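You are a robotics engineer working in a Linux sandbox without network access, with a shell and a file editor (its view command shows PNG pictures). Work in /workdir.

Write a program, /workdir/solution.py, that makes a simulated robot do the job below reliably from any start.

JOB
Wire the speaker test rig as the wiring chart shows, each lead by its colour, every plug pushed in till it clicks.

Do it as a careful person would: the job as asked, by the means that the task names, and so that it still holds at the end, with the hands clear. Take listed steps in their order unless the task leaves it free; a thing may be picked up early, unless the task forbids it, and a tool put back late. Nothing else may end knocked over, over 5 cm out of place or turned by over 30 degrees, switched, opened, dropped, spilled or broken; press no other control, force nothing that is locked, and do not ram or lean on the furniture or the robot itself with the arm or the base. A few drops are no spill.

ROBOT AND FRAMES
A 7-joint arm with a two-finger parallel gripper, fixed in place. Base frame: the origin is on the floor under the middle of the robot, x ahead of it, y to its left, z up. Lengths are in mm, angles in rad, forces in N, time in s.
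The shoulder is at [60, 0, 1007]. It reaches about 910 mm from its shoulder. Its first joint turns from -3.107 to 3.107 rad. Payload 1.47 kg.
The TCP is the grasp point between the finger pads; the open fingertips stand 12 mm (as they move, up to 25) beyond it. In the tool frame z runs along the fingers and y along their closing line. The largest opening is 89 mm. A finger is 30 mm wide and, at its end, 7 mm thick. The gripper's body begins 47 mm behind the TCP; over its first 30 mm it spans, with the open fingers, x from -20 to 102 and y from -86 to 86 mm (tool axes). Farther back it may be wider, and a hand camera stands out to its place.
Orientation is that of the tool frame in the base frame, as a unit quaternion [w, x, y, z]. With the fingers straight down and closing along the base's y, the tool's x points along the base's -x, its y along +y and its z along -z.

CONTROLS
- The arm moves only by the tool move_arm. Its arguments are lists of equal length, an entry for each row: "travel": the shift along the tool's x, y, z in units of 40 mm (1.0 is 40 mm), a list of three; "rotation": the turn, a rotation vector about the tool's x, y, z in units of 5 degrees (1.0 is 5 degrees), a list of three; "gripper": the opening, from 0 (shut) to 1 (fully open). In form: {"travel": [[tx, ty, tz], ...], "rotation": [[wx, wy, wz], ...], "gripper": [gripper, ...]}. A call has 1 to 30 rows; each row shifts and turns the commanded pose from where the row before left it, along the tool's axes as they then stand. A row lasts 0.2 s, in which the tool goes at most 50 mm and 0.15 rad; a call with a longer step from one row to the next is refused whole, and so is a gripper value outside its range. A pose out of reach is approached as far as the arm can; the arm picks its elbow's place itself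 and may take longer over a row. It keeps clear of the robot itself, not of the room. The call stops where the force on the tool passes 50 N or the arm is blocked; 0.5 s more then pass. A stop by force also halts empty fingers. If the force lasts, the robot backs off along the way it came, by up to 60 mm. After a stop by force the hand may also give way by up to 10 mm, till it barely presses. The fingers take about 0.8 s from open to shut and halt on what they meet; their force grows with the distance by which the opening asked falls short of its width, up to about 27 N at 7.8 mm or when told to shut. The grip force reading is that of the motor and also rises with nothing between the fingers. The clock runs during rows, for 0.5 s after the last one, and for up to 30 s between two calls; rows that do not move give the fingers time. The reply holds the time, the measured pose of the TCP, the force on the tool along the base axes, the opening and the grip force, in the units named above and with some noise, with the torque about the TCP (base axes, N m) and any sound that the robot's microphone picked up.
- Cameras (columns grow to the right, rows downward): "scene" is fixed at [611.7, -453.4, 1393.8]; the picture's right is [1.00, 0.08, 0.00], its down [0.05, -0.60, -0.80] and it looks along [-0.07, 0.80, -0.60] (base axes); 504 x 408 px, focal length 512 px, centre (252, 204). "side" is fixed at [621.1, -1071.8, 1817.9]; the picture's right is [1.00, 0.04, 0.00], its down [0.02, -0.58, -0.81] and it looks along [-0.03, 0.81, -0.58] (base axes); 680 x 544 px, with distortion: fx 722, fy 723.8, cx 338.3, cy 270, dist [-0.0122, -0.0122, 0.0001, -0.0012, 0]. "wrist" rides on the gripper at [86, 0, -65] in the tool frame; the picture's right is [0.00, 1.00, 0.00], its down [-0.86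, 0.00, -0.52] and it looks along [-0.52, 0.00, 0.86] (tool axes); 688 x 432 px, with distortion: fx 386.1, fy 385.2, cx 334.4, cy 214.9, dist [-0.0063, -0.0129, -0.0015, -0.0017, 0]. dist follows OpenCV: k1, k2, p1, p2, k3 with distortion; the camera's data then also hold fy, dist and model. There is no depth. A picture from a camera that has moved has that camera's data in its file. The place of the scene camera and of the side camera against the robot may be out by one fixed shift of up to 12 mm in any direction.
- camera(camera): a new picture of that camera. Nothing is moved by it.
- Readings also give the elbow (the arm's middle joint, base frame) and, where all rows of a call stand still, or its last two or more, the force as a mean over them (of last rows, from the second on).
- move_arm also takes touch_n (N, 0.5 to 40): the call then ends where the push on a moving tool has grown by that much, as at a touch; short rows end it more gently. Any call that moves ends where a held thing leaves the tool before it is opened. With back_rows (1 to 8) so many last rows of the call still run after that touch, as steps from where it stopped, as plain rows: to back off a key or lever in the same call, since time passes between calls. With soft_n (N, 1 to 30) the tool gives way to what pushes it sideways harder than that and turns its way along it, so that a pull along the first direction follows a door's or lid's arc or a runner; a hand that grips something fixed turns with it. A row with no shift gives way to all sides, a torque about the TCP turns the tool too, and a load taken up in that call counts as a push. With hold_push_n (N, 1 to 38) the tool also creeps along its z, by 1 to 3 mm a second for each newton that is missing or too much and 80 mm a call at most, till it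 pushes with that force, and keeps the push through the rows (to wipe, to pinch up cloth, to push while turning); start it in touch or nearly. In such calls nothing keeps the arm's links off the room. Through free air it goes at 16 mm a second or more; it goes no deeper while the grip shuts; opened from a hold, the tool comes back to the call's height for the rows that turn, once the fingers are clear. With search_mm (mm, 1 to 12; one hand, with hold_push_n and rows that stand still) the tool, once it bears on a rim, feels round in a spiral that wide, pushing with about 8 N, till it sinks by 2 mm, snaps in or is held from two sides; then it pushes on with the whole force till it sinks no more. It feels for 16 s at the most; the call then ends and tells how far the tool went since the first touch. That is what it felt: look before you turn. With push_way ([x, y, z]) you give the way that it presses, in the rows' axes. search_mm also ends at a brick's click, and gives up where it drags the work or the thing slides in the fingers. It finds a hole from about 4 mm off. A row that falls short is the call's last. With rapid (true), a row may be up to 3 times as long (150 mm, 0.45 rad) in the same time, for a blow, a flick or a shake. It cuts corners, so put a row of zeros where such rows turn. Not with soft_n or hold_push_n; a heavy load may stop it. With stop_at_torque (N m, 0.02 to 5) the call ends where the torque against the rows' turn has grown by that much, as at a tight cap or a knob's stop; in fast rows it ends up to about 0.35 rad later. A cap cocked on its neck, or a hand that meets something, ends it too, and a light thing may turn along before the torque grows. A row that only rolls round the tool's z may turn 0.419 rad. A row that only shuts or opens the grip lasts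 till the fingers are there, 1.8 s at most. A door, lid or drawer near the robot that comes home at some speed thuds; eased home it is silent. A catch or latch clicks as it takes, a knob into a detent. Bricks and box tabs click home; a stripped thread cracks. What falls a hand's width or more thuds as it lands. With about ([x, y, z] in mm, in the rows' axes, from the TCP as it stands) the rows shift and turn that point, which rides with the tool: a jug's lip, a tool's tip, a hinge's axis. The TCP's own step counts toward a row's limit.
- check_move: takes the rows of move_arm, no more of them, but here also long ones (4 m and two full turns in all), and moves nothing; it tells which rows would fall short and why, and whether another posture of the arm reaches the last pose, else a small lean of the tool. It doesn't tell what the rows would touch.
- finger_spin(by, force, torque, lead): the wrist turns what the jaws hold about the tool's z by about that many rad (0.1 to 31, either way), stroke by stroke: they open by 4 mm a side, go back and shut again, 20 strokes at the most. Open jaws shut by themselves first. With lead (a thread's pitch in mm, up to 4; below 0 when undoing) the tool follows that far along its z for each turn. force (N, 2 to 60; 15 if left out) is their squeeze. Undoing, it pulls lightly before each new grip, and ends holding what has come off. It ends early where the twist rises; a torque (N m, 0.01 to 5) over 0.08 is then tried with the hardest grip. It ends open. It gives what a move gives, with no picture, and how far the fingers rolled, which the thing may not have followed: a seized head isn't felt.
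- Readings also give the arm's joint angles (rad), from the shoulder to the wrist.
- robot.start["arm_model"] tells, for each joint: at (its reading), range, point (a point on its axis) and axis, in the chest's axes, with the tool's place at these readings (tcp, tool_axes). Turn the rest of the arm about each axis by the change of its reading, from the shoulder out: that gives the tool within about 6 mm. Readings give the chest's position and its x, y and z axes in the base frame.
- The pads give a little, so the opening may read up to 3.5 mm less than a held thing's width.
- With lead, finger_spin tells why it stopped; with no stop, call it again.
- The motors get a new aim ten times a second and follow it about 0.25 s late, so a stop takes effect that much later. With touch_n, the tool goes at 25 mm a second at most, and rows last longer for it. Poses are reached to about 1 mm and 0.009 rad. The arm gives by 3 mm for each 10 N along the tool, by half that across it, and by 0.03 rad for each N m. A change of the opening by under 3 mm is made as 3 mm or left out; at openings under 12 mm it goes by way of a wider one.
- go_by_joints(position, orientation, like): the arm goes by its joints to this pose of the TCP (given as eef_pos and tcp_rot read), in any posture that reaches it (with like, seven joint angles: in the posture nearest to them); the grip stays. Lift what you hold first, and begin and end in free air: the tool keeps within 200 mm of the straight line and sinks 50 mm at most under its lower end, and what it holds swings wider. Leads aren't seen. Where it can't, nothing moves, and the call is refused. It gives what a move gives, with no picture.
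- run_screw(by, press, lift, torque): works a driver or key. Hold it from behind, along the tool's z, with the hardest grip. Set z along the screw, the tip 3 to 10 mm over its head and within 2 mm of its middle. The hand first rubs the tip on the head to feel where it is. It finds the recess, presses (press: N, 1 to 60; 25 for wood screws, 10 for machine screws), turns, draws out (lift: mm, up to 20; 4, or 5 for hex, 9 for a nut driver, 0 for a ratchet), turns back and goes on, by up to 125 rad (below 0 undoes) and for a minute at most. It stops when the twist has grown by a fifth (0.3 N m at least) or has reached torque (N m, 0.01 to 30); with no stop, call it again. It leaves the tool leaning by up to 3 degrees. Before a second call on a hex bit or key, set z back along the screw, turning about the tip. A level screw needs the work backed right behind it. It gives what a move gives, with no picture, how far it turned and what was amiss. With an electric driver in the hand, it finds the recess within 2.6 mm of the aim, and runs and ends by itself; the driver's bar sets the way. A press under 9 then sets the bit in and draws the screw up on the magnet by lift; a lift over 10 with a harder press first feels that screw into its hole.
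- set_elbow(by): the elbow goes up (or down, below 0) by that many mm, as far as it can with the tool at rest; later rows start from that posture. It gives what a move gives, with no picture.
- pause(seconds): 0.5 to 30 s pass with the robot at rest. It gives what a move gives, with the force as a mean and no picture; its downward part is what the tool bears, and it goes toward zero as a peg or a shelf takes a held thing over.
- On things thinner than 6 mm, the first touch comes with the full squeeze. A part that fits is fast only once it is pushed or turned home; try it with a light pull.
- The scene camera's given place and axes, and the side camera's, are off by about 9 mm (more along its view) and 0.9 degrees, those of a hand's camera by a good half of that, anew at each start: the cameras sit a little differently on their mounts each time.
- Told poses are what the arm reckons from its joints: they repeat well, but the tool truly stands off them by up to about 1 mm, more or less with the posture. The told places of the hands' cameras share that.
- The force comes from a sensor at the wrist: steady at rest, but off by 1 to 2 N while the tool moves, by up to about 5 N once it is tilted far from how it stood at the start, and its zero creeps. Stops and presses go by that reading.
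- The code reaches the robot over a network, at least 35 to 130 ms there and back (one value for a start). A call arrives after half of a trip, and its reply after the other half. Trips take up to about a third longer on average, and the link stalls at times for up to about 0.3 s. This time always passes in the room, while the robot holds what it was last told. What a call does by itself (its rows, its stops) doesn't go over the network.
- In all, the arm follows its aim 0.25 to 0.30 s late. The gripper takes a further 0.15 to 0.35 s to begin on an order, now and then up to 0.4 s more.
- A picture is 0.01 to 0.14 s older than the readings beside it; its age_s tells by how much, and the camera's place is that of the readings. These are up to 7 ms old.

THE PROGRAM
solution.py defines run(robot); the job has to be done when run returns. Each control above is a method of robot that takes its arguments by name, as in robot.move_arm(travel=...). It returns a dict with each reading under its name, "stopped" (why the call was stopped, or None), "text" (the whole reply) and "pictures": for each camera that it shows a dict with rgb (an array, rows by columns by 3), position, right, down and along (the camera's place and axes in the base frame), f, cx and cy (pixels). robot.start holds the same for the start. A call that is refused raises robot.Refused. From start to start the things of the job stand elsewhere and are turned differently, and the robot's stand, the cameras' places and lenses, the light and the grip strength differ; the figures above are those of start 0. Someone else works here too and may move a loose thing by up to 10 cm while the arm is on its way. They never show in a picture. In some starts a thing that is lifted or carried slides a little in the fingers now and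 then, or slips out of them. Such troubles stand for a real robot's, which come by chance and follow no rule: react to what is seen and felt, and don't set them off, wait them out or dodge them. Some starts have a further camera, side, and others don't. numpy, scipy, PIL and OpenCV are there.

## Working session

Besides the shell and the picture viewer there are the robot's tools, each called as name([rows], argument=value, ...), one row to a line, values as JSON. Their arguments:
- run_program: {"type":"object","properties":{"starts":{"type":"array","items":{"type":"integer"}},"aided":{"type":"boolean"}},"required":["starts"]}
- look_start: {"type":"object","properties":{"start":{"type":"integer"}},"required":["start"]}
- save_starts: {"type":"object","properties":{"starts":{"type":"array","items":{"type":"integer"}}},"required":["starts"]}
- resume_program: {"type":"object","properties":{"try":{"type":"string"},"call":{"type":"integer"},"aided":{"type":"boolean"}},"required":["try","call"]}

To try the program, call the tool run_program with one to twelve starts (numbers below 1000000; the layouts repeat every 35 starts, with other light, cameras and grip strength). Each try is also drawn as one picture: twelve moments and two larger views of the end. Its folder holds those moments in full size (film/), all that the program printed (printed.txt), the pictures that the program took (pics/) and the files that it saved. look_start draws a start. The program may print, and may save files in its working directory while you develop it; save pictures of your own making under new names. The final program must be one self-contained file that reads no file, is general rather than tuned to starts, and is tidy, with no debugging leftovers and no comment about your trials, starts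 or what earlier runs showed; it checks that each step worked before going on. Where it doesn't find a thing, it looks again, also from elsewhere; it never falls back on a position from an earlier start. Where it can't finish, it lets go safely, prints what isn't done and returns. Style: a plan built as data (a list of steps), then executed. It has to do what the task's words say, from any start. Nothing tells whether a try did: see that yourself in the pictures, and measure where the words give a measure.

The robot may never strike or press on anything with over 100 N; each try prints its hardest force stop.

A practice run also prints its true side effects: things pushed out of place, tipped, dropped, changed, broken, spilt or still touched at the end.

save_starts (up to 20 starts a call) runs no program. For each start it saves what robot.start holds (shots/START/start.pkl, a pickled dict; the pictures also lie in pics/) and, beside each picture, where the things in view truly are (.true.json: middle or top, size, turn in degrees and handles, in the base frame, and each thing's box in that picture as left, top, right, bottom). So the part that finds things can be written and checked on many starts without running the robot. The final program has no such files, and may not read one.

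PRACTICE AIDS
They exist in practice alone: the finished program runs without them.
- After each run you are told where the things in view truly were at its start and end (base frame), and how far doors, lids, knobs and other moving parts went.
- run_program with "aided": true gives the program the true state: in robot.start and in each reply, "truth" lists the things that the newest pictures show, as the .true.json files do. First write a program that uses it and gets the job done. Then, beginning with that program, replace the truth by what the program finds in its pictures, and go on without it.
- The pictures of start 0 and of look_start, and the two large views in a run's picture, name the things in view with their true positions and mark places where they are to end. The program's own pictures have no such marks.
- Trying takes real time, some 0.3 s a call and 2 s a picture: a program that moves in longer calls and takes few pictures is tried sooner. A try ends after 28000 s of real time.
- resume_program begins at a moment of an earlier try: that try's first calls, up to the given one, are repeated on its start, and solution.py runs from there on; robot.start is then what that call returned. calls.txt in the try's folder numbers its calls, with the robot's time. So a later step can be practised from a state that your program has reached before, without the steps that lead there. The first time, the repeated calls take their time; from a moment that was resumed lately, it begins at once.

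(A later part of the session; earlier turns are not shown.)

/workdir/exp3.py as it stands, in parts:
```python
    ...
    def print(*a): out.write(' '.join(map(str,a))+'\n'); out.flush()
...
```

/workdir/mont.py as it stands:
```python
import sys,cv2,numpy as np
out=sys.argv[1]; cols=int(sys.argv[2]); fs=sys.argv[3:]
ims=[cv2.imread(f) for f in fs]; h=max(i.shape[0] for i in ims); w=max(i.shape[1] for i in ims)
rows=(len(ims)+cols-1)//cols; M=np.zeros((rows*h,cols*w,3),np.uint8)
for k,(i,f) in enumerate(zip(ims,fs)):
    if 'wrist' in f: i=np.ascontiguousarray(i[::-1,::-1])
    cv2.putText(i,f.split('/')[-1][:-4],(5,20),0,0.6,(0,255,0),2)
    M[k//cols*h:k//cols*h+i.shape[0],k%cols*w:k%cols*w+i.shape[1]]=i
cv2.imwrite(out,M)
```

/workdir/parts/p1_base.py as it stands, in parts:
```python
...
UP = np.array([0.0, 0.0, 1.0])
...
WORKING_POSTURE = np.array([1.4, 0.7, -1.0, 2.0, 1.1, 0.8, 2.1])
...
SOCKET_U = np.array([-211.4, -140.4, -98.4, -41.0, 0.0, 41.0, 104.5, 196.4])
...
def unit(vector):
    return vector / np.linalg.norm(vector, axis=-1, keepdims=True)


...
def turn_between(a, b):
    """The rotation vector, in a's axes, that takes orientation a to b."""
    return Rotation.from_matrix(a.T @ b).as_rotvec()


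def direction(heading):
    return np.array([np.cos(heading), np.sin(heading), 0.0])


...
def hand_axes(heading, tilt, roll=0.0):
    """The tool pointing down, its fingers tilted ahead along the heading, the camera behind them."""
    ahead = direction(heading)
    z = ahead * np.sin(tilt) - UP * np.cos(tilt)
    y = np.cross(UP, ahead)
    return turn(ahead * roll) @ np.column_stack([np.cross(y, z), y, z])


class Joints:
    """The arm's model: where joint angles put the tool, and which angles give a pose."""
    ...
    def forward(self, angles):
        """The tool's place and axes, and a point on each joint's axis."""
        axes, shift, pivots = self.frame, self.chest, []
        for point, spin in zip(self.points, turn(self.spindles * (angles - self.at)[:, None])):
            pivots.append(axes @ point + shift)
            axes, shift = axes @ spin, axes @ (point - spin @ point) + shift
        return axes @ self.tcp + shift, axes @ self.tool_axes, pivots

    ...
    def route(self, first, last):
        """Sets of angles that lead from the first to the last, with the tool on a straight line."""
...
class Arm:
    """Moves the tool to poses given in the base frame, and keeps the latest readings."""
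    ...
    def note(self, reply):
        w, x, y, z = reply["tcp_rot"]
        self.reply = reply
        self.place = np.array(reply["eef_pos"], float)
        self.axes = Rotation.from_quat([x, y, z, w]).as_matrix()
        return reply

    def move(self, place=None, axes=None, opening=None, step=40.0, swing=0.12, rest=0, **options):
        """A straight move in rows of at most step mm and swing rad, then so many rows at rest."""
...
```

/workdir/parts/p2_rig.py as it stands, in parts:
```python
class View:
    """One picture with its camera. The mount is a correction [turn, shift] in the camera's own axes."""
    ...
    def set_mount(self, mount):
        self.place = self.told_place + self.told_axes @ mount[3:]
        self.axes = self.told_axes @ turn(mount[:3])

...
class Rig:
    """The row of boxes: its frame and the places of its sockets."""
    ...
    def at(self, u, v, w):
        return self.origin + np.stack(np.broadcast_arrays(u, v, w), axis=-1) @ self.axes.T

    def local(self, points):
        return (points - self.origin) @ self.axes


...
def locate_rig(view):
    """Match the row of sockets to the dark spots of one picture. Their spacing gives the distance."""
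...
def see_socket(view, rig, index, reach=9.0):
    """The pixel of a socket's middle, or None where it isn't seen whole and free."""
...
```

View /workdir/tmp/a.png

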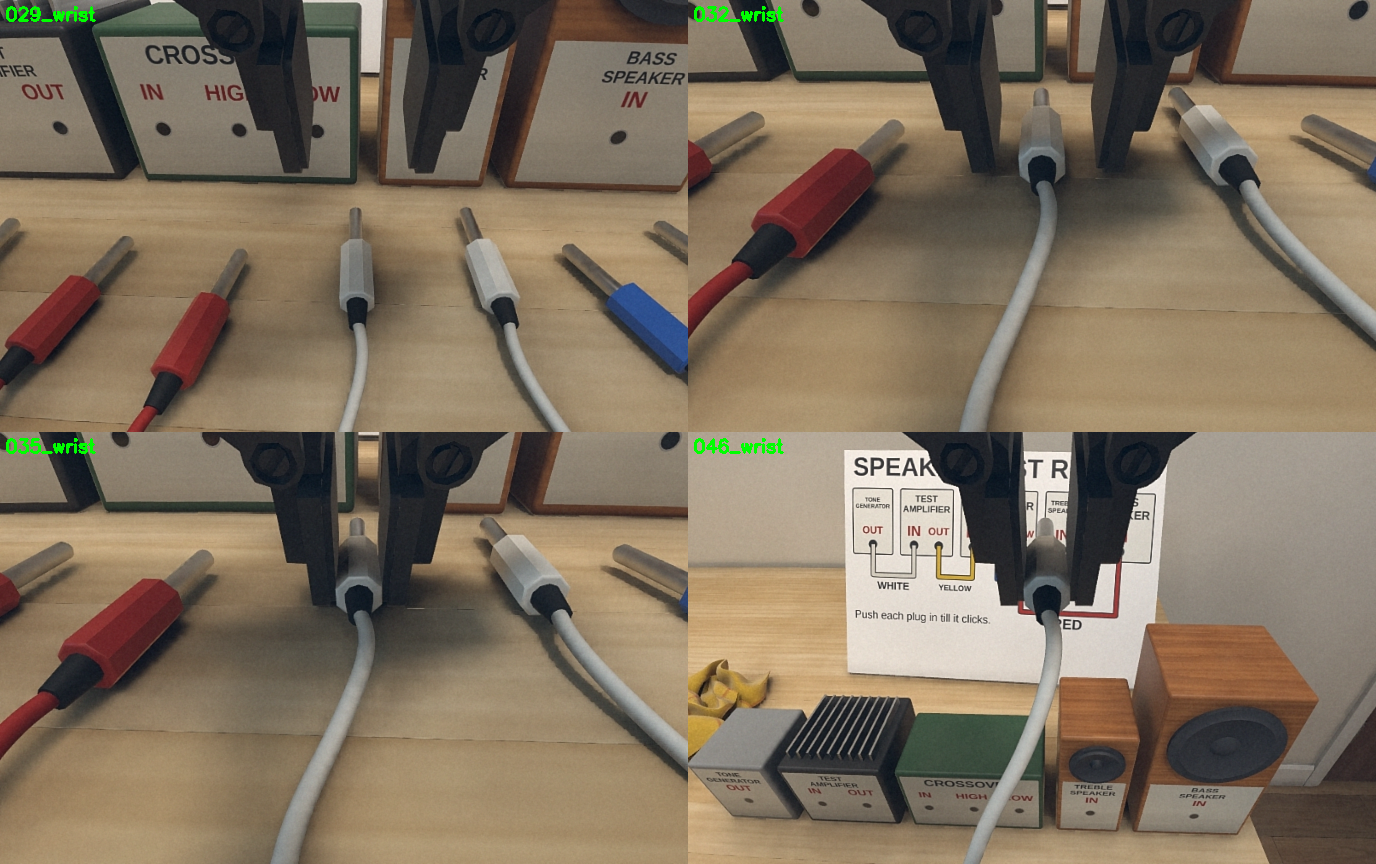

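View /workdir/tmp/b.png

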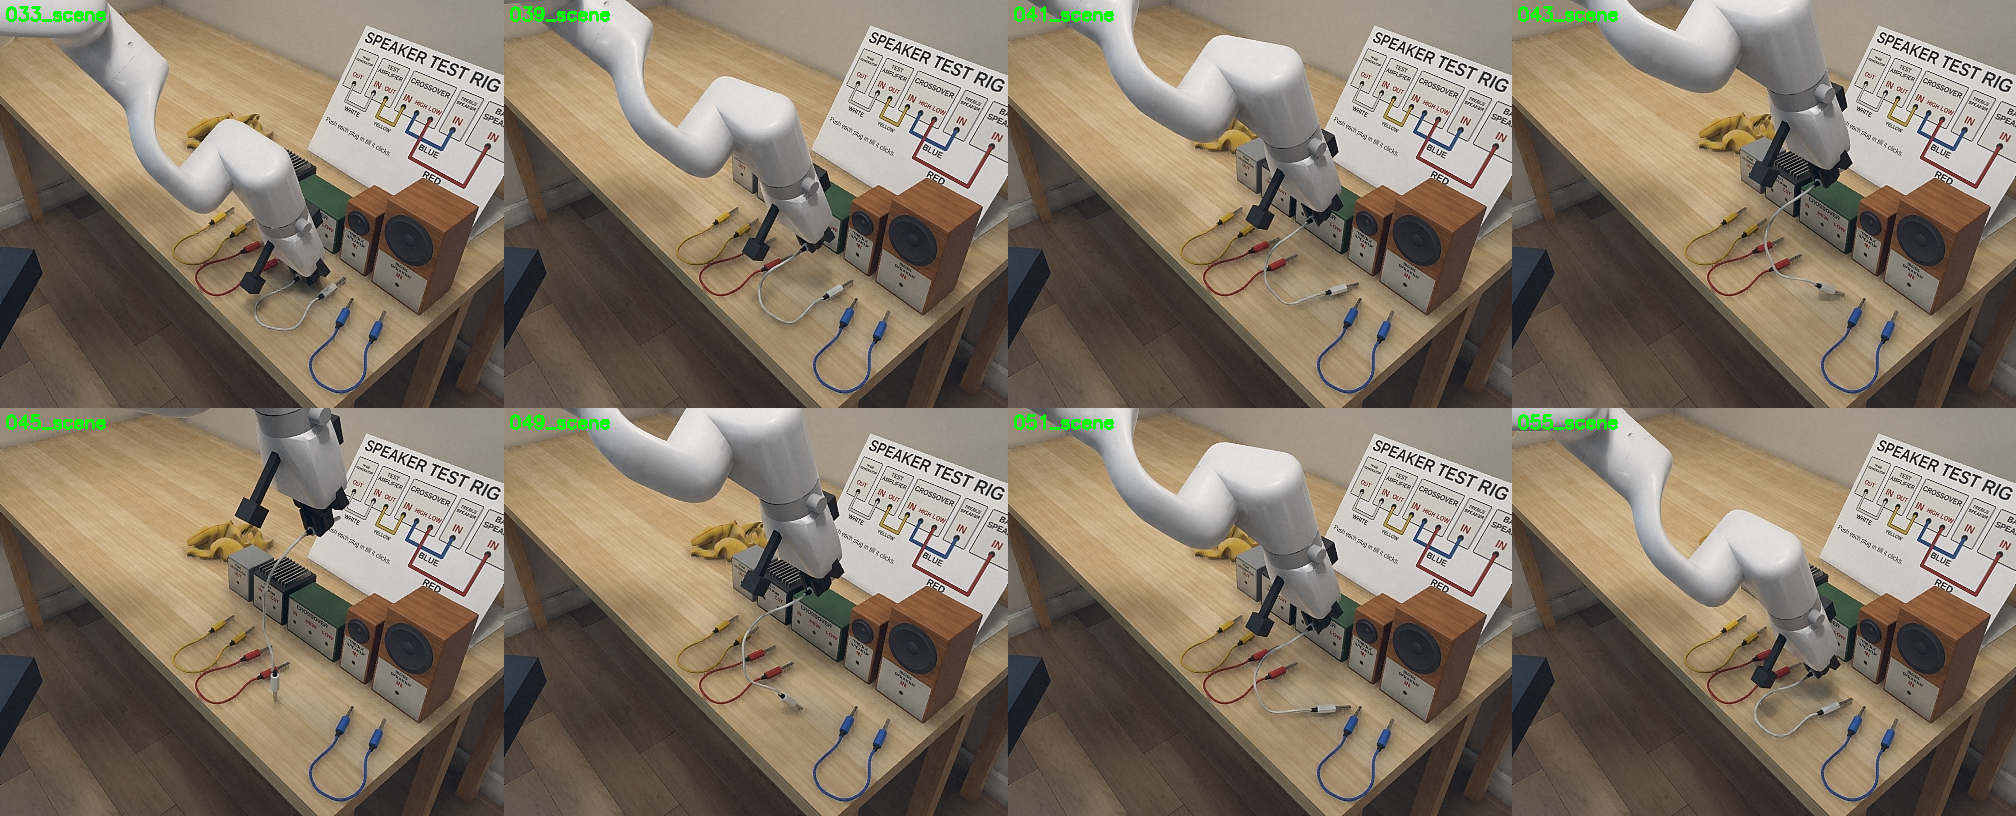

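```bash
cd /workdir && cat > t7.py <<'EOF'
exec(open('parts/p1_base.py').read()+open('parts/p2_rig.py').read())
import pickle,time
np.set_printoptions(suppress=True,linewidth=220,precision=2)
S=pickle.load(open('shots/0/start.pkl','rb'))
J=Joints(S); print(J.limits.T); print(J.forward(J.at)[2])
def solve(place,axes,seed,sw):
    def m(a):
        tcp,ta,pv=J.forward(a)
        line = unit(pv[4] - pv[1]); left, ua = unit(np.cross(UP, line)), pv[3] - pv[1]
        s = np.arctan2(ua @ left, ua @ np.cross(line, left))
        room = np.minimum(a - J.limits[:, 0], J.limits[:, 1] - a)
        return np.r_[(tcp-place)/5,40*turn_between(ta,axes),0.5*(s-sw),3*np.maximum(0,0.3-room),0.02*(a-seed)]
    lo,hi=J.limits[:,0]+.03,J.limits[:,1]-.03
    f=least_squares(m,np.clip(seed,lo+.01,hi-.01),bounds=(lo,hi),max_nfev=100)
    return f.x if np.abs(f.fun[:6]).max()<.5 else None
for name,seed in [('N',np.array([1.35,-0.8,-0.75,2.1,-0.52,1.2,-2.4])),('F',np.array([1.35,-0.8,-0.75,2.1,2.5,-1.2,0.7]))]:
 for O in [(485,250),(585,360),(628,113)]:
  rig=Rig([*O,740],np.radians(45)); print(name,O); q=seed
  for u,v,w,dh,t in [(-230,-60,280,0,22),(-260,-80,30,30,22),(-260,-80,30,-30,22),(-211,-25,56,0,22),(-100,-25,56,0,22),(-100,-100,30,30,22),(60,-110,30,-30,22),(60,-110,30,30,22),(60,-80,280,0,22),(196,-25,56,0,24),(220,-100,30,30,22)]:
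    g=solve(rig.at(u,v,w),hand_axes(rig.heading+np.radians(dh),np.radians(t)),q,np.radians(-35))
    if g is None: print('   ',u,w,dh,t,None); continue
    q=g; P=J.forward(q)[2]; print('   ',u,w,dh,t,q,'elbow',P[3].round())
EOF
python3 t7.py
```

```text
[[-3.05 -2.02 -3.05 -0.05 -3.05 -1.66 -3.05]
 [ 3.05  2.06  3.05  3.16  3.05  3.11  3.05]]
[array([  60. ,   -0.1, 1006.8]), array([  60. ,   -0.1, 1006.8]), array([  13.2, -207.6, 1208.3]), array([  53.9, -189.7, 1236.2]), array([ 330.5,    0.4, 1339.6]), array([ 330.5,    0.4, 1339.6]), array([ 387.9,   50.3, 1242.7])]
N (485, 250)
    -230 280 0 22 [ 2.08 -0.66 -0.82  2.37 -0.79  1.01 -2.29] elbow [ 167. -114. 1260.]
    -260 30 30 22 [ 2.76 -0.73 -1.89  2.55 -1.66  0.45 -2.21] elbow [ 271.  -31. 1215.]
    -260 30 -30 22 [ 2.91 -1.14 -1.65  2.49 -1.73  1.35 -1.09] elbow [ 333.  -10. 1124.]
    -211 56 0 22 [ 2.75 -0.65 -1.84  2.44 -1.52  0.59 -1.83] elbow [ 253.  -24. 1232.]
    -100 56 0 22 [ 2.45 -0.64 -1.86  2.47 -1.49  0.47 -2.14] elbow [ 236.  -81. 1233.]
    -100 30 30 22 [ 2.14 -0.84 -1.82  2.66 -1.53  0.46 -2.84] elbow [ 225. -165. 1192.]
    60 30 -30 22 [ 1.99 -0.64 -1.86  2.58 -1.71  0.5  -1.83] elbow [ 182. -151. 1233.]
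    60 30 30 22 [ 2.82 -0.53 -2.72  2.06 -2.8  -0.5  -1.57] elbow [ 247.  -40. 1235.]
    60 280 0 22 [ 2.8  -0.1  -2.53  1.77 -2.97 -0.96 -0.61] elbow [ 138.    4. 1294.]
    196 56 0 24 [ 2.96 -0.73 -2.86  1.53 -2.94 -0.6  -0.94] elbow [ 292.  -29. 1191.]
    220 30 30 22 [ 2.8  -0.87 -2.87  1.43 -2.9  -0.84 -1.64] elbow [ 306.  -72. 1158.]
N (585, 360)
    -230 280 0 22 [-0.3   0.53  1.55  1.88 -0.82  0.99 -2.4 ] elbow [ 218.    5. 1259.]
    -260 30 30 22 [ 0.06  0.8   0.93  2.08 -1.24  0.42 -2.61] elbow [ 289.   56. 1188.]
    -260 30 -30 22 [ 0.26  0.78  0.95  1.99 -1.38  0.87 -1.36] elbow [ 269.  100. 1193.]
    -211 56 0 22 [ 0.1   0.8   0.93  1.92 -1.27  0.62 -2.13] elbow [ 286.   65. 1189.]
    -100 56 0 22 [-0.13  0.79  0.94  1.96 -1.22  0.54 -2.37] elbow [ 294.   11. 1191.]
    -100 30 30 22 [-0.57  1.16  1.28  2.17 -1.48  0.74 -2.9 ] elbow [ 318. -107. 1109.]
    60 30 -30 22 [-0.52  0.76  0.99  2.14 -1.47  0.58 -1.9 ] elbow [ 274.  -73. 1200.]
    60 30 30 22 [ 0.18  0.82  0.12  1.45 -2.76 -0.71 -1.32] elbow [ 305.   52. 1168.]
    60 280 0 22 [ 0.55  0.62 -0.3   1.02 -2.77 -1.18 -0.53] elbow [ 248.   98. 1215.]
    196 56 0 24 None
    220 30 30 22 None
N (628, 113)
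    -230 280 0 22 [ 1.73 -0.84 -0.96  2.37 -0.81  1.02 -2.77] elbow [ 133. -188. 1225.]
    -260 30 30 22 [ 2.09 -1.07 -1.8   2.56 -1.53  0.66 -2.98] elbow [ 234. -204. 1136.]
    -260 30 -30 22 [ 2.34 -0.63 -1.8   2.59 -1.68  0.65 -1.48] elbow [ 223.  -96. 1237.]
    -211 56 0 22 [ 2.32 -0.66 -1.93  2.42 -1.37  0.41 -2.45] elbow [ 228. -109. 1227.]
    -100 56 0 22 [ 2.12 -0.93 -1.87  2.27 -1.36  0.6  -2.78] elbow [ 230. -183. 1169.]
    -100 30 30 22 None
    60 30 -30 22 [ 2.05 -0.76 -2.17  2.19 -1.32  0.4  -2.55] elbow [ 202. -178. 1198.]
    60 30 30 22 [ 2.79 -0.97 -2.89  1.24 -2.92 -0.94 -1.65] elbow [ 318.  -81. 1131.]
    60 280 0 22 [ 2.89 -0.66 -2.87  0.98 -3.02 -1.26 -0.86] elbow [ 276.  -40. 1208.]
    196 56 0 24 None
    220 30 30 22 None
F (485, 250)
    -230 280 0 22 [-0.19  0.51  1.75  1.9   2.3  -1.15  1.02] elbow [ 202.   26. 1267.]
    -260 30 30 22 [ 0.11  0.65  1.25  2.45  1.57 -0.55  1.29] elbow [ 244.   70. 1230.]
    -260 30 -30 22 [ 0.57  0.74  1.01  2.23  1.71 -0.97  2.32] elbow [ 220.  155. 1204.]
    -211 56 0 22 [ 0.19  0.68  1.16  2.23  1.71 -0.74  1.54] elbow [ 248.   84. 1222.]
    -100 56 0 22 [-0.18  0.66  1.22  2.27  1.76 -0.64  1.23] elbow [ 259.   14. 1228.]
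    -100 30 30 22 [-0.51  0.63  1.36  2.48  1.91 -0.42  0.51] elbow [ 243.  -43. 1237.]
    60 30 -30 22 [-0.62  0.65  1.24  2.51  1.47 -0.67  1.7 ] elbow [ 244.  -70. 1230.]
    60 30 30 22 [-1.17  0.65  1.19  2.56 -0.78  0.31  2.48] elbow [ 180. -159. 1228.]
    60 280 0 22 [-2.24  0.45  2.58  2.38 -0.11  0.8   2.76] elbow [  27.  -87. 1290.]
    196 56 0 24 [-2.63 -0.43  2.76  2.12  1.03  0.45  1.64] elbow [ 215.   65. 1252.]
    220 30 30 22 [-2.77 -0.48  2.68  2.1   0.93  0.75  1.06] elbow [ 234.   43. 1245.]
F (585, 360)
    -230 280 0 22 [ 0.62  0.72  0.89  1.06  2.39 -1.25  0.61] elbow [ 215.  160. 1205.]
    -260 30 30 22 [ 0.49  0.88  0.84  1.63  2.21 -0.62  0.4 ] elbow [ 261.  151. 1167.]
    -260 30 -30 22 [ 0.78  0.99  0.76  1.47  1.93 -1.    1.73] elbow [ 224.  212. 1136.]
    -211 56 0 22 [ 0.58  0.96  0.78  1.36  2.12 -0.82  0.86] elbow [ 258.  174. 1145.]
    -100 56 0 22 [ 0.34  0.93  0.8   1.41  2.19 -0.76  0.62] elbow [ 290.  120. 1153.]
    -100 30 30 22 [ 0.06  0.84  0.88  1.74  2.4  -0.58 -0.07] elbow [ 297.   56. 1178.]
    60 30 -30 22 [-0.05  0.84  0.88  1.81  1.85 -0.73  1.28] elbow [ 302.   29. 1178.]
    60 30 30 22 [-0.16  0.96  0.79  1.46  2.69 -0.72 -0.7 ] elbow [ 323.   -5. 1146.]
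    60 280 0 22 [ 0.01  0.73  0.89  1.04  2.62 -1.21 -0.05] elbow [ 279.   42. 1204.]
    196 56 0 24 None
    220 30 30 22 None
F (628, 113)
    -230 280 0 22 [ 2.35 -0.51 -1.38  1.87  2.51 -1.03  0.35] elbow [ 191.  -59. 1268.]
    -260 30 30 22 [ 2.68 -0.66 -1.94  2.28  2.19 -0.44  0.09] elbow [ 257.  -44. 1226.]
    -260 30 -30 22 [ 2.82 -1.09 -1.76  2.45  1.36 -1.21  1.94] elbow [ 328.  -34. 1133.]
    -211 56 0 22 [ 2.76 -0.73 -1.92  2.16  1.87 -0.63  0.87] elbow [ 272.  -33. 1213.]
    -100 56 0 22 [ 2.7  -0.75 -2.14  1.87  2.29 -0.59  0.19] elbow [ 278.  -55. 1202.]
    -100 30 30 22 [ 2.5  -0.79 -2.19  1.91  2.68 -0.6  -0.85] elbow [ 269. -104. 1192.]
    60 30 -30 22 [ 2.48 -0.81 -2.23  1.82  2.1  -0.58  0.54] elbow [ 270. -111. 1186.]
    60 30 30 22 [ 2.54 -1.09 -2.34  1.25  2.76 -0.96 -1.26] elbow [ 309. -126. 1109.]
    60 280 0 22 [ 2.63 -0.77 -2.21  0.99  2.76 -1.29 -0.58] elbow [ 279.  -74. 1194.]
    196 56 0 24 None
    220 30 30 22 None
```

```bash
cd /workdir && cat > parts/dev.py <<'EOF'

import pickle
LOG=[]; OUT=open('log.txt','w')
np.set_printoptions(suppress=True,linewidth=220,precision=1)
def say(*a): OUT.write(' '.join(map(str,a))+'\n'); OUT.flush()
def keep(**k): LOG.append(k)
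def dump(): pickle.dump(LOG,open('log.pkl','wb'))
EOF
cat > exp5.py <<'EOF'

def adjust(sightings, rig, mount):
    def misses(x):
        trial = Rig(x[6:9], x[9] / 100)
        errors = [x[:3] / 3, x[3:6] / 15]
        for view, numbers, pixels in sightings:
            view.set_mount(x[:6] * [.01, .01, .01, 1, 1, 1])
            errors.append((view.pixels(trial.sockets[numbers]) - pixels).ravel())
        return np.concatenate(errors)
    fit = least_squares(misses, np.r_[mount * [100, 100, 100, 1, 1, 1], rig.origin, rig.heading * 100], loss="soft_l1")
    say('BA rms',np.sqrt(np.mean(fit.fun[6:]**2)).round(2),fit.x)
    return Rig(fit.x[6:9], fit.x[9] / 100), fit.x[:6] * [.01, .01, .01, 1, 1, 1]

def run(robot):
    arm=Arm(robot); r=np.radians
    def look(tag):
        rep=robot.camera(camera='wrist'); keep(tag=tag,pic=rep['pictures']['wrist'],place=arm.place,axes=arm.axes,opening=arm.reply['opening'],truth=rep.get('truth')); return View(rep['pictures']['wrist'])
    az=r(28)
    goal=arm.joints.solve(direction(az)*500+UP*1030,hand_axes(az+r(12),r(12)),WORKING_POSTURE)
    for angles in arm.joints.route(np.array(arm.reply["joint angles"], float), goal):
        tcp, tool_axes, _ = arm.joints.forward(angles)
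        x, y, z, w = Rotation.from_matrix(tool_axes).as_quat().tolist()
        arm.note(robot.go_by_joints(position=tcp.tolist(), orientation=[w, x, y, z], like=angles.tolist())); say(arm.reply['time'],arm.place)
    arm.move(direction(az)*430+UP*1020,hand_axes(az+r(12),r(28)),opening=0,rest=1)
    rig=locate_rig(look('first')); S=[]
    for (u,v,w,dh,tilt,roll) in [(0,-130,220,0,20,0),(-130,-110,150,-15,20,0),(-100,-70,100,0,25,20),(-100,-50,150,10,-5,-15),(0,-60,100,0,22,0),(30,-70,130,0,30,-25),(120,-80,100,0,22,0),(170,-110,140,40,20,0),(60,-110,200,0,0,20),(0,-120,120,0,35,0)]:
        arm.move(rig.at(u,v,w),hand_axes(rig.heading+r(dh),r(tilt),r(roll)),rest=3)
        V=look('cal'); o=[(i,see_socket(V,rig,i)) for i in range(8)]; o=[a for a in o if a[1] is not None]
        if o: S.append((V,np.array([a[0] for a in o]),np.array([a[1] for a in o])))
    rig,mount=adjust(S,rig,np.zeros(6)); keep(tag='rig',origin=rig.origin,heading=rig.heading,mount=mount)
    def st(tag): say(tag,rig.local(arm.place),'F',np.array(arm.reply['wrist_force'])@rig.axes,'M',np.round(np.array(arm.reply['moment'])@rig.axes,2).tolist(),arm.reply['opening'],arm.reply['stopped'],{k:v for k,v in arm.reply.items() if k not in('time','eef_pos','tcp_rot','wrist_force','moment','opening','gripper_force','joint angles','elbow','chest position','chest axes','stopped','text','pictures','truth')})
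    def plugs():
        for t in LOG[-1]['truth']:
            if t['name']=='yellow plug': say('   truth',rig.local(np.array(t['centre'])),t['yaw'],t['tilt'])
    T=sorted([t for t in robot.start['truth'] if t['name']=='yellow plug'],key=lambda t:rig.local(np.array(t['centre']))[0])[1]
    c=np.array(T['centre']); h=r(T['yaw']+90); R=hand_axes(h,r(22)); p=c-direction(h)*21; p[2]=rig.table+29.5
    arm.move(p+UP*60,R,opening=30,rest=2); look('above'); plugs(); arm.move(p,R,step=15); st('down'); arm.move(opening=0,rest=1); st('shut'); look('held')
    arm.move(p+UP*50,R,step=15); R=hand_axes(rig.heading,r(22))
    u=SOCKET_U[3]; w=33+22.5
    arm.move(rig.at(u,-56-25,w),R,step=15,rest=3); st('front'); look('front'); plugs()
    arm.move(rig.at(u,-56-4,w),R,step=10,rest=3); st('front'); look('front'); plugs()
    dump()
    for k in range(20):
        arm.move(rig.at(u,-58+2*k,w),R,step=2,rest=2); st('push %d'%k)
        if k%3==0: look('push'); plugs()
        if arm.reply['stopped']: break
    look('end'); plugs(); say(arm.reply['text'])
    dump()
EOF
cat parts/p1_base.py parts/p2_rig.py parts/dev.py exp5.py > solution.py
```

```text
(no output)
```

run_program(starts=[0], aided=true)

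```text
start 0: the program ran to its end; ended at 78 s after 68 calls; force stops 0; side effects: rig yellow lead b is still touched; picture: runs/010_start0/film.png
truly, at the start (base frame, mm): white lead middle [621.0, 112.0, 743.0]; white plug middle [663.0, 197.0, 747.0], turned -43.0 degrees; white plug middle [703.0, 161.0, 747.0], turned -43.0 degrees; yellow lead middle [462.0, 245.0, 743.0]; yellow plug middle [495.0, 334.0, 747.0], turned -37.0 degrees; yellow plug middle [538.0, 301.0, 747.0], turned -37.0 degrees; blue lead middle [708.0, 15.0, 743.0]; blue plug middle [721.0, 109.0, 747.0], turned -25.0 degrees; blue plug middle [771.0, 86.0, 747.0], turned -25.0 degrees; red lead middle [514.0, 177.0, 743.0]; red plug middle [569.0, 255.0, 747.0], turned -52.0 degrees; red plug middle [602.0, 212.0, 747.0], turned -52.0 degrees
truly, at the end (base frame, mm): white lead middle [621.0, 112.0, 743.0]; white plug middle [663.0, 197.0, 747.0], turned -43.0 degrees; white plug middle [703.0, 161.0, 747.0], turned -43.0 degrees; yellow lead middle [533.0, 238.0, 755.0]; yellow plug middle [498.0, 336.0, 747.0], turned -1.0 degrees; yellow plug middle [624.0, 306.0, 774.0], turned -43.0 degrees; blue lead middle [708.0, 15.0, 743.0]; blue plug middle [721.0, 109.0, 747.0], turned -25.0 degrees; blue plug middle [771.0, 86.0, 747.0], turned -25.0 degrees; red lead middle [514.0, 177.0, 743.0]; red plug middle [569.0, 255.0, 747.0], turned -52.0 degrees; red plug middle [602.0, 212.0, 747.0], turned -52.0 degrees; wiring chart middle [874.0, 508.0, 873.0], turned -48.0 degrees; duster middle [477.0, 631.0, 759.0], its own corners [[571.0, 670.0, 741.0], [511.0, 570.0, 741.0], [402.0, 644.0, 748.0], [482.0, 707.0, 751.0]], 18% lying open
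```

```bash
cd /workdir && cat runs/010_start0/log.txt; ls runs/010_start0/pics | grep png | tr '\n' ' '
```

```text
1.6 [ 394.9   73.9 1084.4]
3.2 [ 401.8   96.6 1077. ]
4.8 [ 408.3  120.1 1069. ]
6.4 [ 415.3  143.1 1060.9]
8.0 [ 422.   165.9 1053.3]
9.7 [ 428.5  188.6 1045. ]
11.3 [ 435.   212.  1037.4]
12.9 [ 441.5  234.7 1030.2]
BA rms 0.29 [  0.6   0.7  -0.2   0.3   2.8  -1.2 666.4 290.8 740.6  78.9]
   truth [-152.1  -90.1    6.4] -37.0 90
   truth [-98.3 -83.3   6.4] -37.0 90
down [ -95.9 -104.    29.4] F [0.1 0.2 0. ] M [-0.03, 0.01, 0.01] 29.9 None {"joints allow a turn about the tool's z of": [0.0, -6.283]}
shut [ -95.8 -104.1   29.4] F [0.2 0.2 0.1] M [-0.04, 0.02, 0.02] 13.9 None {'mean force': [0.22, 0.0, 0.1], "joints allow a turn about the tool's z of": [0.0, -6.283]}
front [-41.2 -81.5  55.3] F [-0.1  0.2 -0.1] M [-0.04, -0.01, 0.01] 13.9 None {'mean force': [0.39, -0.01, -0.18], "joints allow a turn about the tool's z of": [0.0, -6.283]}
   truth [-150.7  -88.7    6.4] -16.0 90
   truth [-40.9 -60.1  32.4] -44.0 90
front [-40.9 -59.7  55.8] F [ 0.1  0.1 -0.2] M [-0.01, 0.03, 0.02] 13.9 None {'mean force': [0.2, 0.05, -0.23], "joints allow a turn about the tool's z of": [0.0, -6.283]}
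   truth [-150.7  -88.7    6.4] -10.0 90
   truth [-40.2 -38.2  33.4] -45.0 91
push 0 [-40.7 -58.3  55.7] F [ 0.   0.  -0.1] M [-0.01, 0.01, 0.01] 13.9 None {'mean force': [0.1, 0.0, -0.16], "joints allow a turn about the tool's z of": [0.0, -6.283]}
   truth [-151.4  -88.     6.4] -9.0 90
   truth [-40.2 -36.8  32.4] -44.0 91
push 1 [-40.4 -55.7  55.9] F [0.  0.3 0. ] M [-0.05, 0.01, 0.01] 13.9 None {'mean force': [0.15, 0.05, -0.11], "joints allow a turn about the tool's z of": [0.0, -6.283]}
push 2 [-41.2 -55.3  55.9] F [0.1 0.1 0. ] M [-0.04, 0.02, 0.02] 13.9 None {'mean force': [0.2, 0.02, -0.09], "joints allow a turn about the tool's z of": [0.0, -6.283]}
push 3 [-41.2 -55.3  55.9] F [ 0.1  0.2 -0.1] M [-0.04, 0.02, 0.01] 13.9 None {'out of reach, approached as far as the arm can': 'row 1 (row 1: joint 1, 7 at its end (1 is at the shoulder); short by 3.0 mm and 0.017 rad)', "joints allow a turn about the tool's z of": [0.0, -6.283]}
   truth [-150.6  -87.3    6.4] -8.0 90
   truth [-40.8 -33.3  32.4] -44.0 91
push 4 [-40.5 -50.1  55.5] F [-2.5 -0.1  0.3] M [-0.04, 0.06, 0.14] 13.9 None {'mean force': [-1.89, 1.54, 0.36], "joints allow a turn about the tool's z of": [0.0, -6.283]}
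push 5 [-40.6 -50.1  55.7] F [-2.8  0.2 -0.9] M [-0.1, 0.07, 0.15] 13.9 None {'out of reach, approached as far as the arm can': 'row 2 (row 2: joint 1, 7 at its end (1 is at the shoulder); short by 3.0 mm and 0.017 rad)', "joints allow a turn about the tool's z of": [0.0, -6.283]}
push 6 [-40.4 -48.5  56.1] F [-3.9 -0.9 -0.3] M [-0.08, 0.06, 0.18] 13.9 None {'mean force': [-3.38, 2.02, -0.2], "joints allow a turn about the tool's z of": [0.0, -6.283]}
   truth [-150.6  -87.3    6.4] -5.0 90
   truth [-40.8 -27.6  33.4] -43.0 91
push 7 [-40.  -47.5  55.9] F [-4.8 -3.7 -0.2] M [-0.17, 0.13, 0.23] 13.9 None {'mean force': [-5.99, 0.67, -0.3], "joints allow a turn about the tool's z of": [0.0, -6.283]}
push 8 [-39.8 -46.5  56.3] F [-6.4 -6.5  0.5] M [-0.16, 0.15, 0.27] 13.9 None {'out of reach, approached as far as the arm can': 'row 3 (row 3: joint 1, 7 at its end (1 is at the shoulder); short by 4.0 mm and 0.017 rad)', "joints allow a turn about the tool's z of": [0.0, -6.283]}
push 9 [-39.9 -45.4  56. ] F [-7.2 -9.4  0.6] M [-0.23, 0.19, 0.3] 13.9 None {'out of reach, approached as far as the arm can': 'row 3 (row 3: joint 1, 7 at its end (1 is at the shoulder); short by 3.0 mm and 0.017 rad)', "joints allow a turn about the tool's z of": [0.0, -6.283]}
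   truth [-150.6  -87.3    6.4] -4.0 90
   truth [-40.1 -24.1  33.4] -43.0 91
push 10 [-39.7 -44.2  55.9] F [ -8.2 -12.3   1.8] M [-0.26, 0.21, 0.27] 13.9 None {'out of reach, approached as far as the arm can': 'row 3 (row 3: joint 1, 7 at its end (1 is at the shoulder); short by 3.0 mm and 0.017 rad)', "joints allow a turn about the tool's z of": [0.0, -6.283]}
push 11 [-39.5 -44.1  55.9] F [-10.1 -20.9   4.7] M [-0.44, 0.24, 0.27] 13.9 None {'out of reach, approached as far as the arm can': 'row 4 (row 4: joint 1, 7 at its end (1 is at the shoulder); short by 4.0 mm and 0.017 rad)', "joints allow a turn about the tool's z of": [0.0, -6.283]}
push 12 [-39.6 -43.7  55.8] F [-11.1 -24.8   5. ] M [-0.55, 0.27, 0.31] 13.9 None {'out of reach, approached as far as the arm can': 'row 3 (row 3: joint 1, 7 at its end (1 is at the shoulder); short by 3.0 mm and 0.017 rad)', "joints allow a turn about the tool's z of": [0.0, -6.283]}
   truth [-150.6  -87.3    6.4] -3.0 90
   truth [-40.8 -23.4  33.4] -42.0 91
push 13 [-40.2 -36.2  56.2] F [-13.  -19.1   2.3] M [-0.43, 0.26, 0.2] 13.9 None {'out of reach, approached as far as the arm can': 'row 4 (row 4: joint 1, 7 at its end (1 is at the shoulder); short by 4.0 mm and 0.017 rad)', "joints allow a turn about the tool's z of": [0.0, -6.283]}
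push 14 [-40.1 -36.2  56.3] F [-14.7 -23.8   3.4] M [-0.46, 0.36, 0.21] 13.9 None {'mean force': [-27.29, -6.59, 3.44], "joints allow a turn about the tool's z of": [0.0, -6.283]}
push 15 [-40.  -36.   56.1] F [-16.9 -28.4   4. ] M [-0.56, 0.37, 0.24] 13.9 None {'out of reach, approached as far as the arm can': 'row 3 (row 3: joint 1, 7 at its end (1 is at the shoulder); short by 4.0 mm and 0.017 rad)', "joints allow a turn about the tool's z of": [0.0, -6.283]}
   truth [-151.4  -86.6    6.4] -1.0 90
   truth [-40.8 -19.1  33.4] -43.0 91
push 16 [-40.  -35.7  56. ] F [-17.8 -32.5   5.2] M [-0.69, 0.41, 0.25] 13.6 None {'out of reach, approached as far as the arm can': 'row 3 (row 3: joint 1, 7 at its end (1 is at the shoulder); short by 3.0 mm and 0.017 rad)', "joints allow a turn about the tool's z of": [0.0, -6.283]}
push 17 [-40.2 -34.2  55.9] F [-19.3 -34.2   5.7] M [-0.77, 0.43, 0.31] 13.9 None {'out of reach, approached as far as the arm can': 'row 3 (row 3: joint 1, 7 at its end (1 is at the shoulder); short by 4.0 mm and 0.017 rad)', "joints allow a turn about the tool's z of": [0.0, -6.283]}
push 18 [-40.1 -32.7  55.7] F [-19.6 -34.6   6.4] M [-0.77, 0.46, 0.26] 13.9 None {'out of reach, approached as far as the arm can': 'row 3 (row 3: joint 1, 7 at its end (1 is at the shoulder); short by 3.0 mm and 0.017 rad)', "joints allow a turn about the tool's z of": [0.0, -6.283]}
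   truth [-151.4  -86.6    6.4] -1.0 90
   truth [-40.8 -19.1  33.4] -43.0 91
push 19 [-40.1 -30.6  55.2] F [-20.2 -34.4   6.2] M [-0.73, 0.45, 0.29] 13.9 None {'out of reach, approached as far as the arm can': 'row 3 (row 3: joint 1, 7 at its end (1 is at the shoulder); short by 3.0 mm and 0.017 rad)', "joints allow a turn about the tool's z of": [0.0, -6.283]}
   truth [-151.4  -86.6    6.4] -1.0 90
   truth [-40.8 -19.1  33.4] -43.0 91
time: 78.1
eef_pos: [616.4, 297.4, 795.8]
tcp_rot: [0.167, -0.387, 0.902, 0.091]
wrist_force: [-38.6, -10.2, 6.2]
moment: [-0.2, 0.83, 0.29]
opening: 13.9
gripper_force: 26.5
joint angles: [3.058, -0.684, -2.571, 1.88, -0.414, 0.356, 3.019]
elbow: [280.8, 10.1, 1205.8]
out of reach, approached as far as the arm can: row 3 (row 3: joint 1, 7 at its end (1 is at the shoulder); short by 3.0 mm and 0.017 rad)
joints allow a turn about the tool's z of: [0.0, -6.283]
chest position: [-0.8, -0.5, 1007.0]
chest axes: [[1.0, 0.0, 0.001], [0.0, 1.0, 0.0003], [-0.001, -0.0003, 1.0]]
000_scene.png 000_side.png 000_wrist.png 012_wrist.png 015_wrist.png 017_wrist.png 019_wrist.png 022_wrist.png 024_wrist.png 026_wrist.png 029_wrist.png 031_wrist.png 034_wrist.png 036_wrist.png 038_wrist.png 042_wrist.png 046_wrist.png 048_wrist.png 050_wrist.png 055_wrist.png 060_wrist.png 065_wrist.png 069_wrist.png 074_wrist.png 079_wrist.png 081_wrist.png 
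```

```bash
cd /workdir && P=runs/010_start0/pics && python3 mont.py tmp/a.png 2 $P/046_wrist.png $P/048_wrist.png $P/069_wrist.png $P/081_wrist.png; grep -i -c "click\|sound\|heard" runs/010_start0/calls.txt; tail -5 runs/010_start0/calls.txt | cut -c1-200; ls runs/010_start0/film
```

```text
0
64 75.4 s move_arm
65 76.7 s move_arm
66 76.8 s camera
67 78.1 s move_arm
68 78.2 s camera
00_0s.png
01_6s.png
02_19s.png
03_24s.png
04_30s.png
05_35s.png
06_47s.png
07_52s.png
08_58s.png
09_64s.png
10_75s.png
11_78s.png
```

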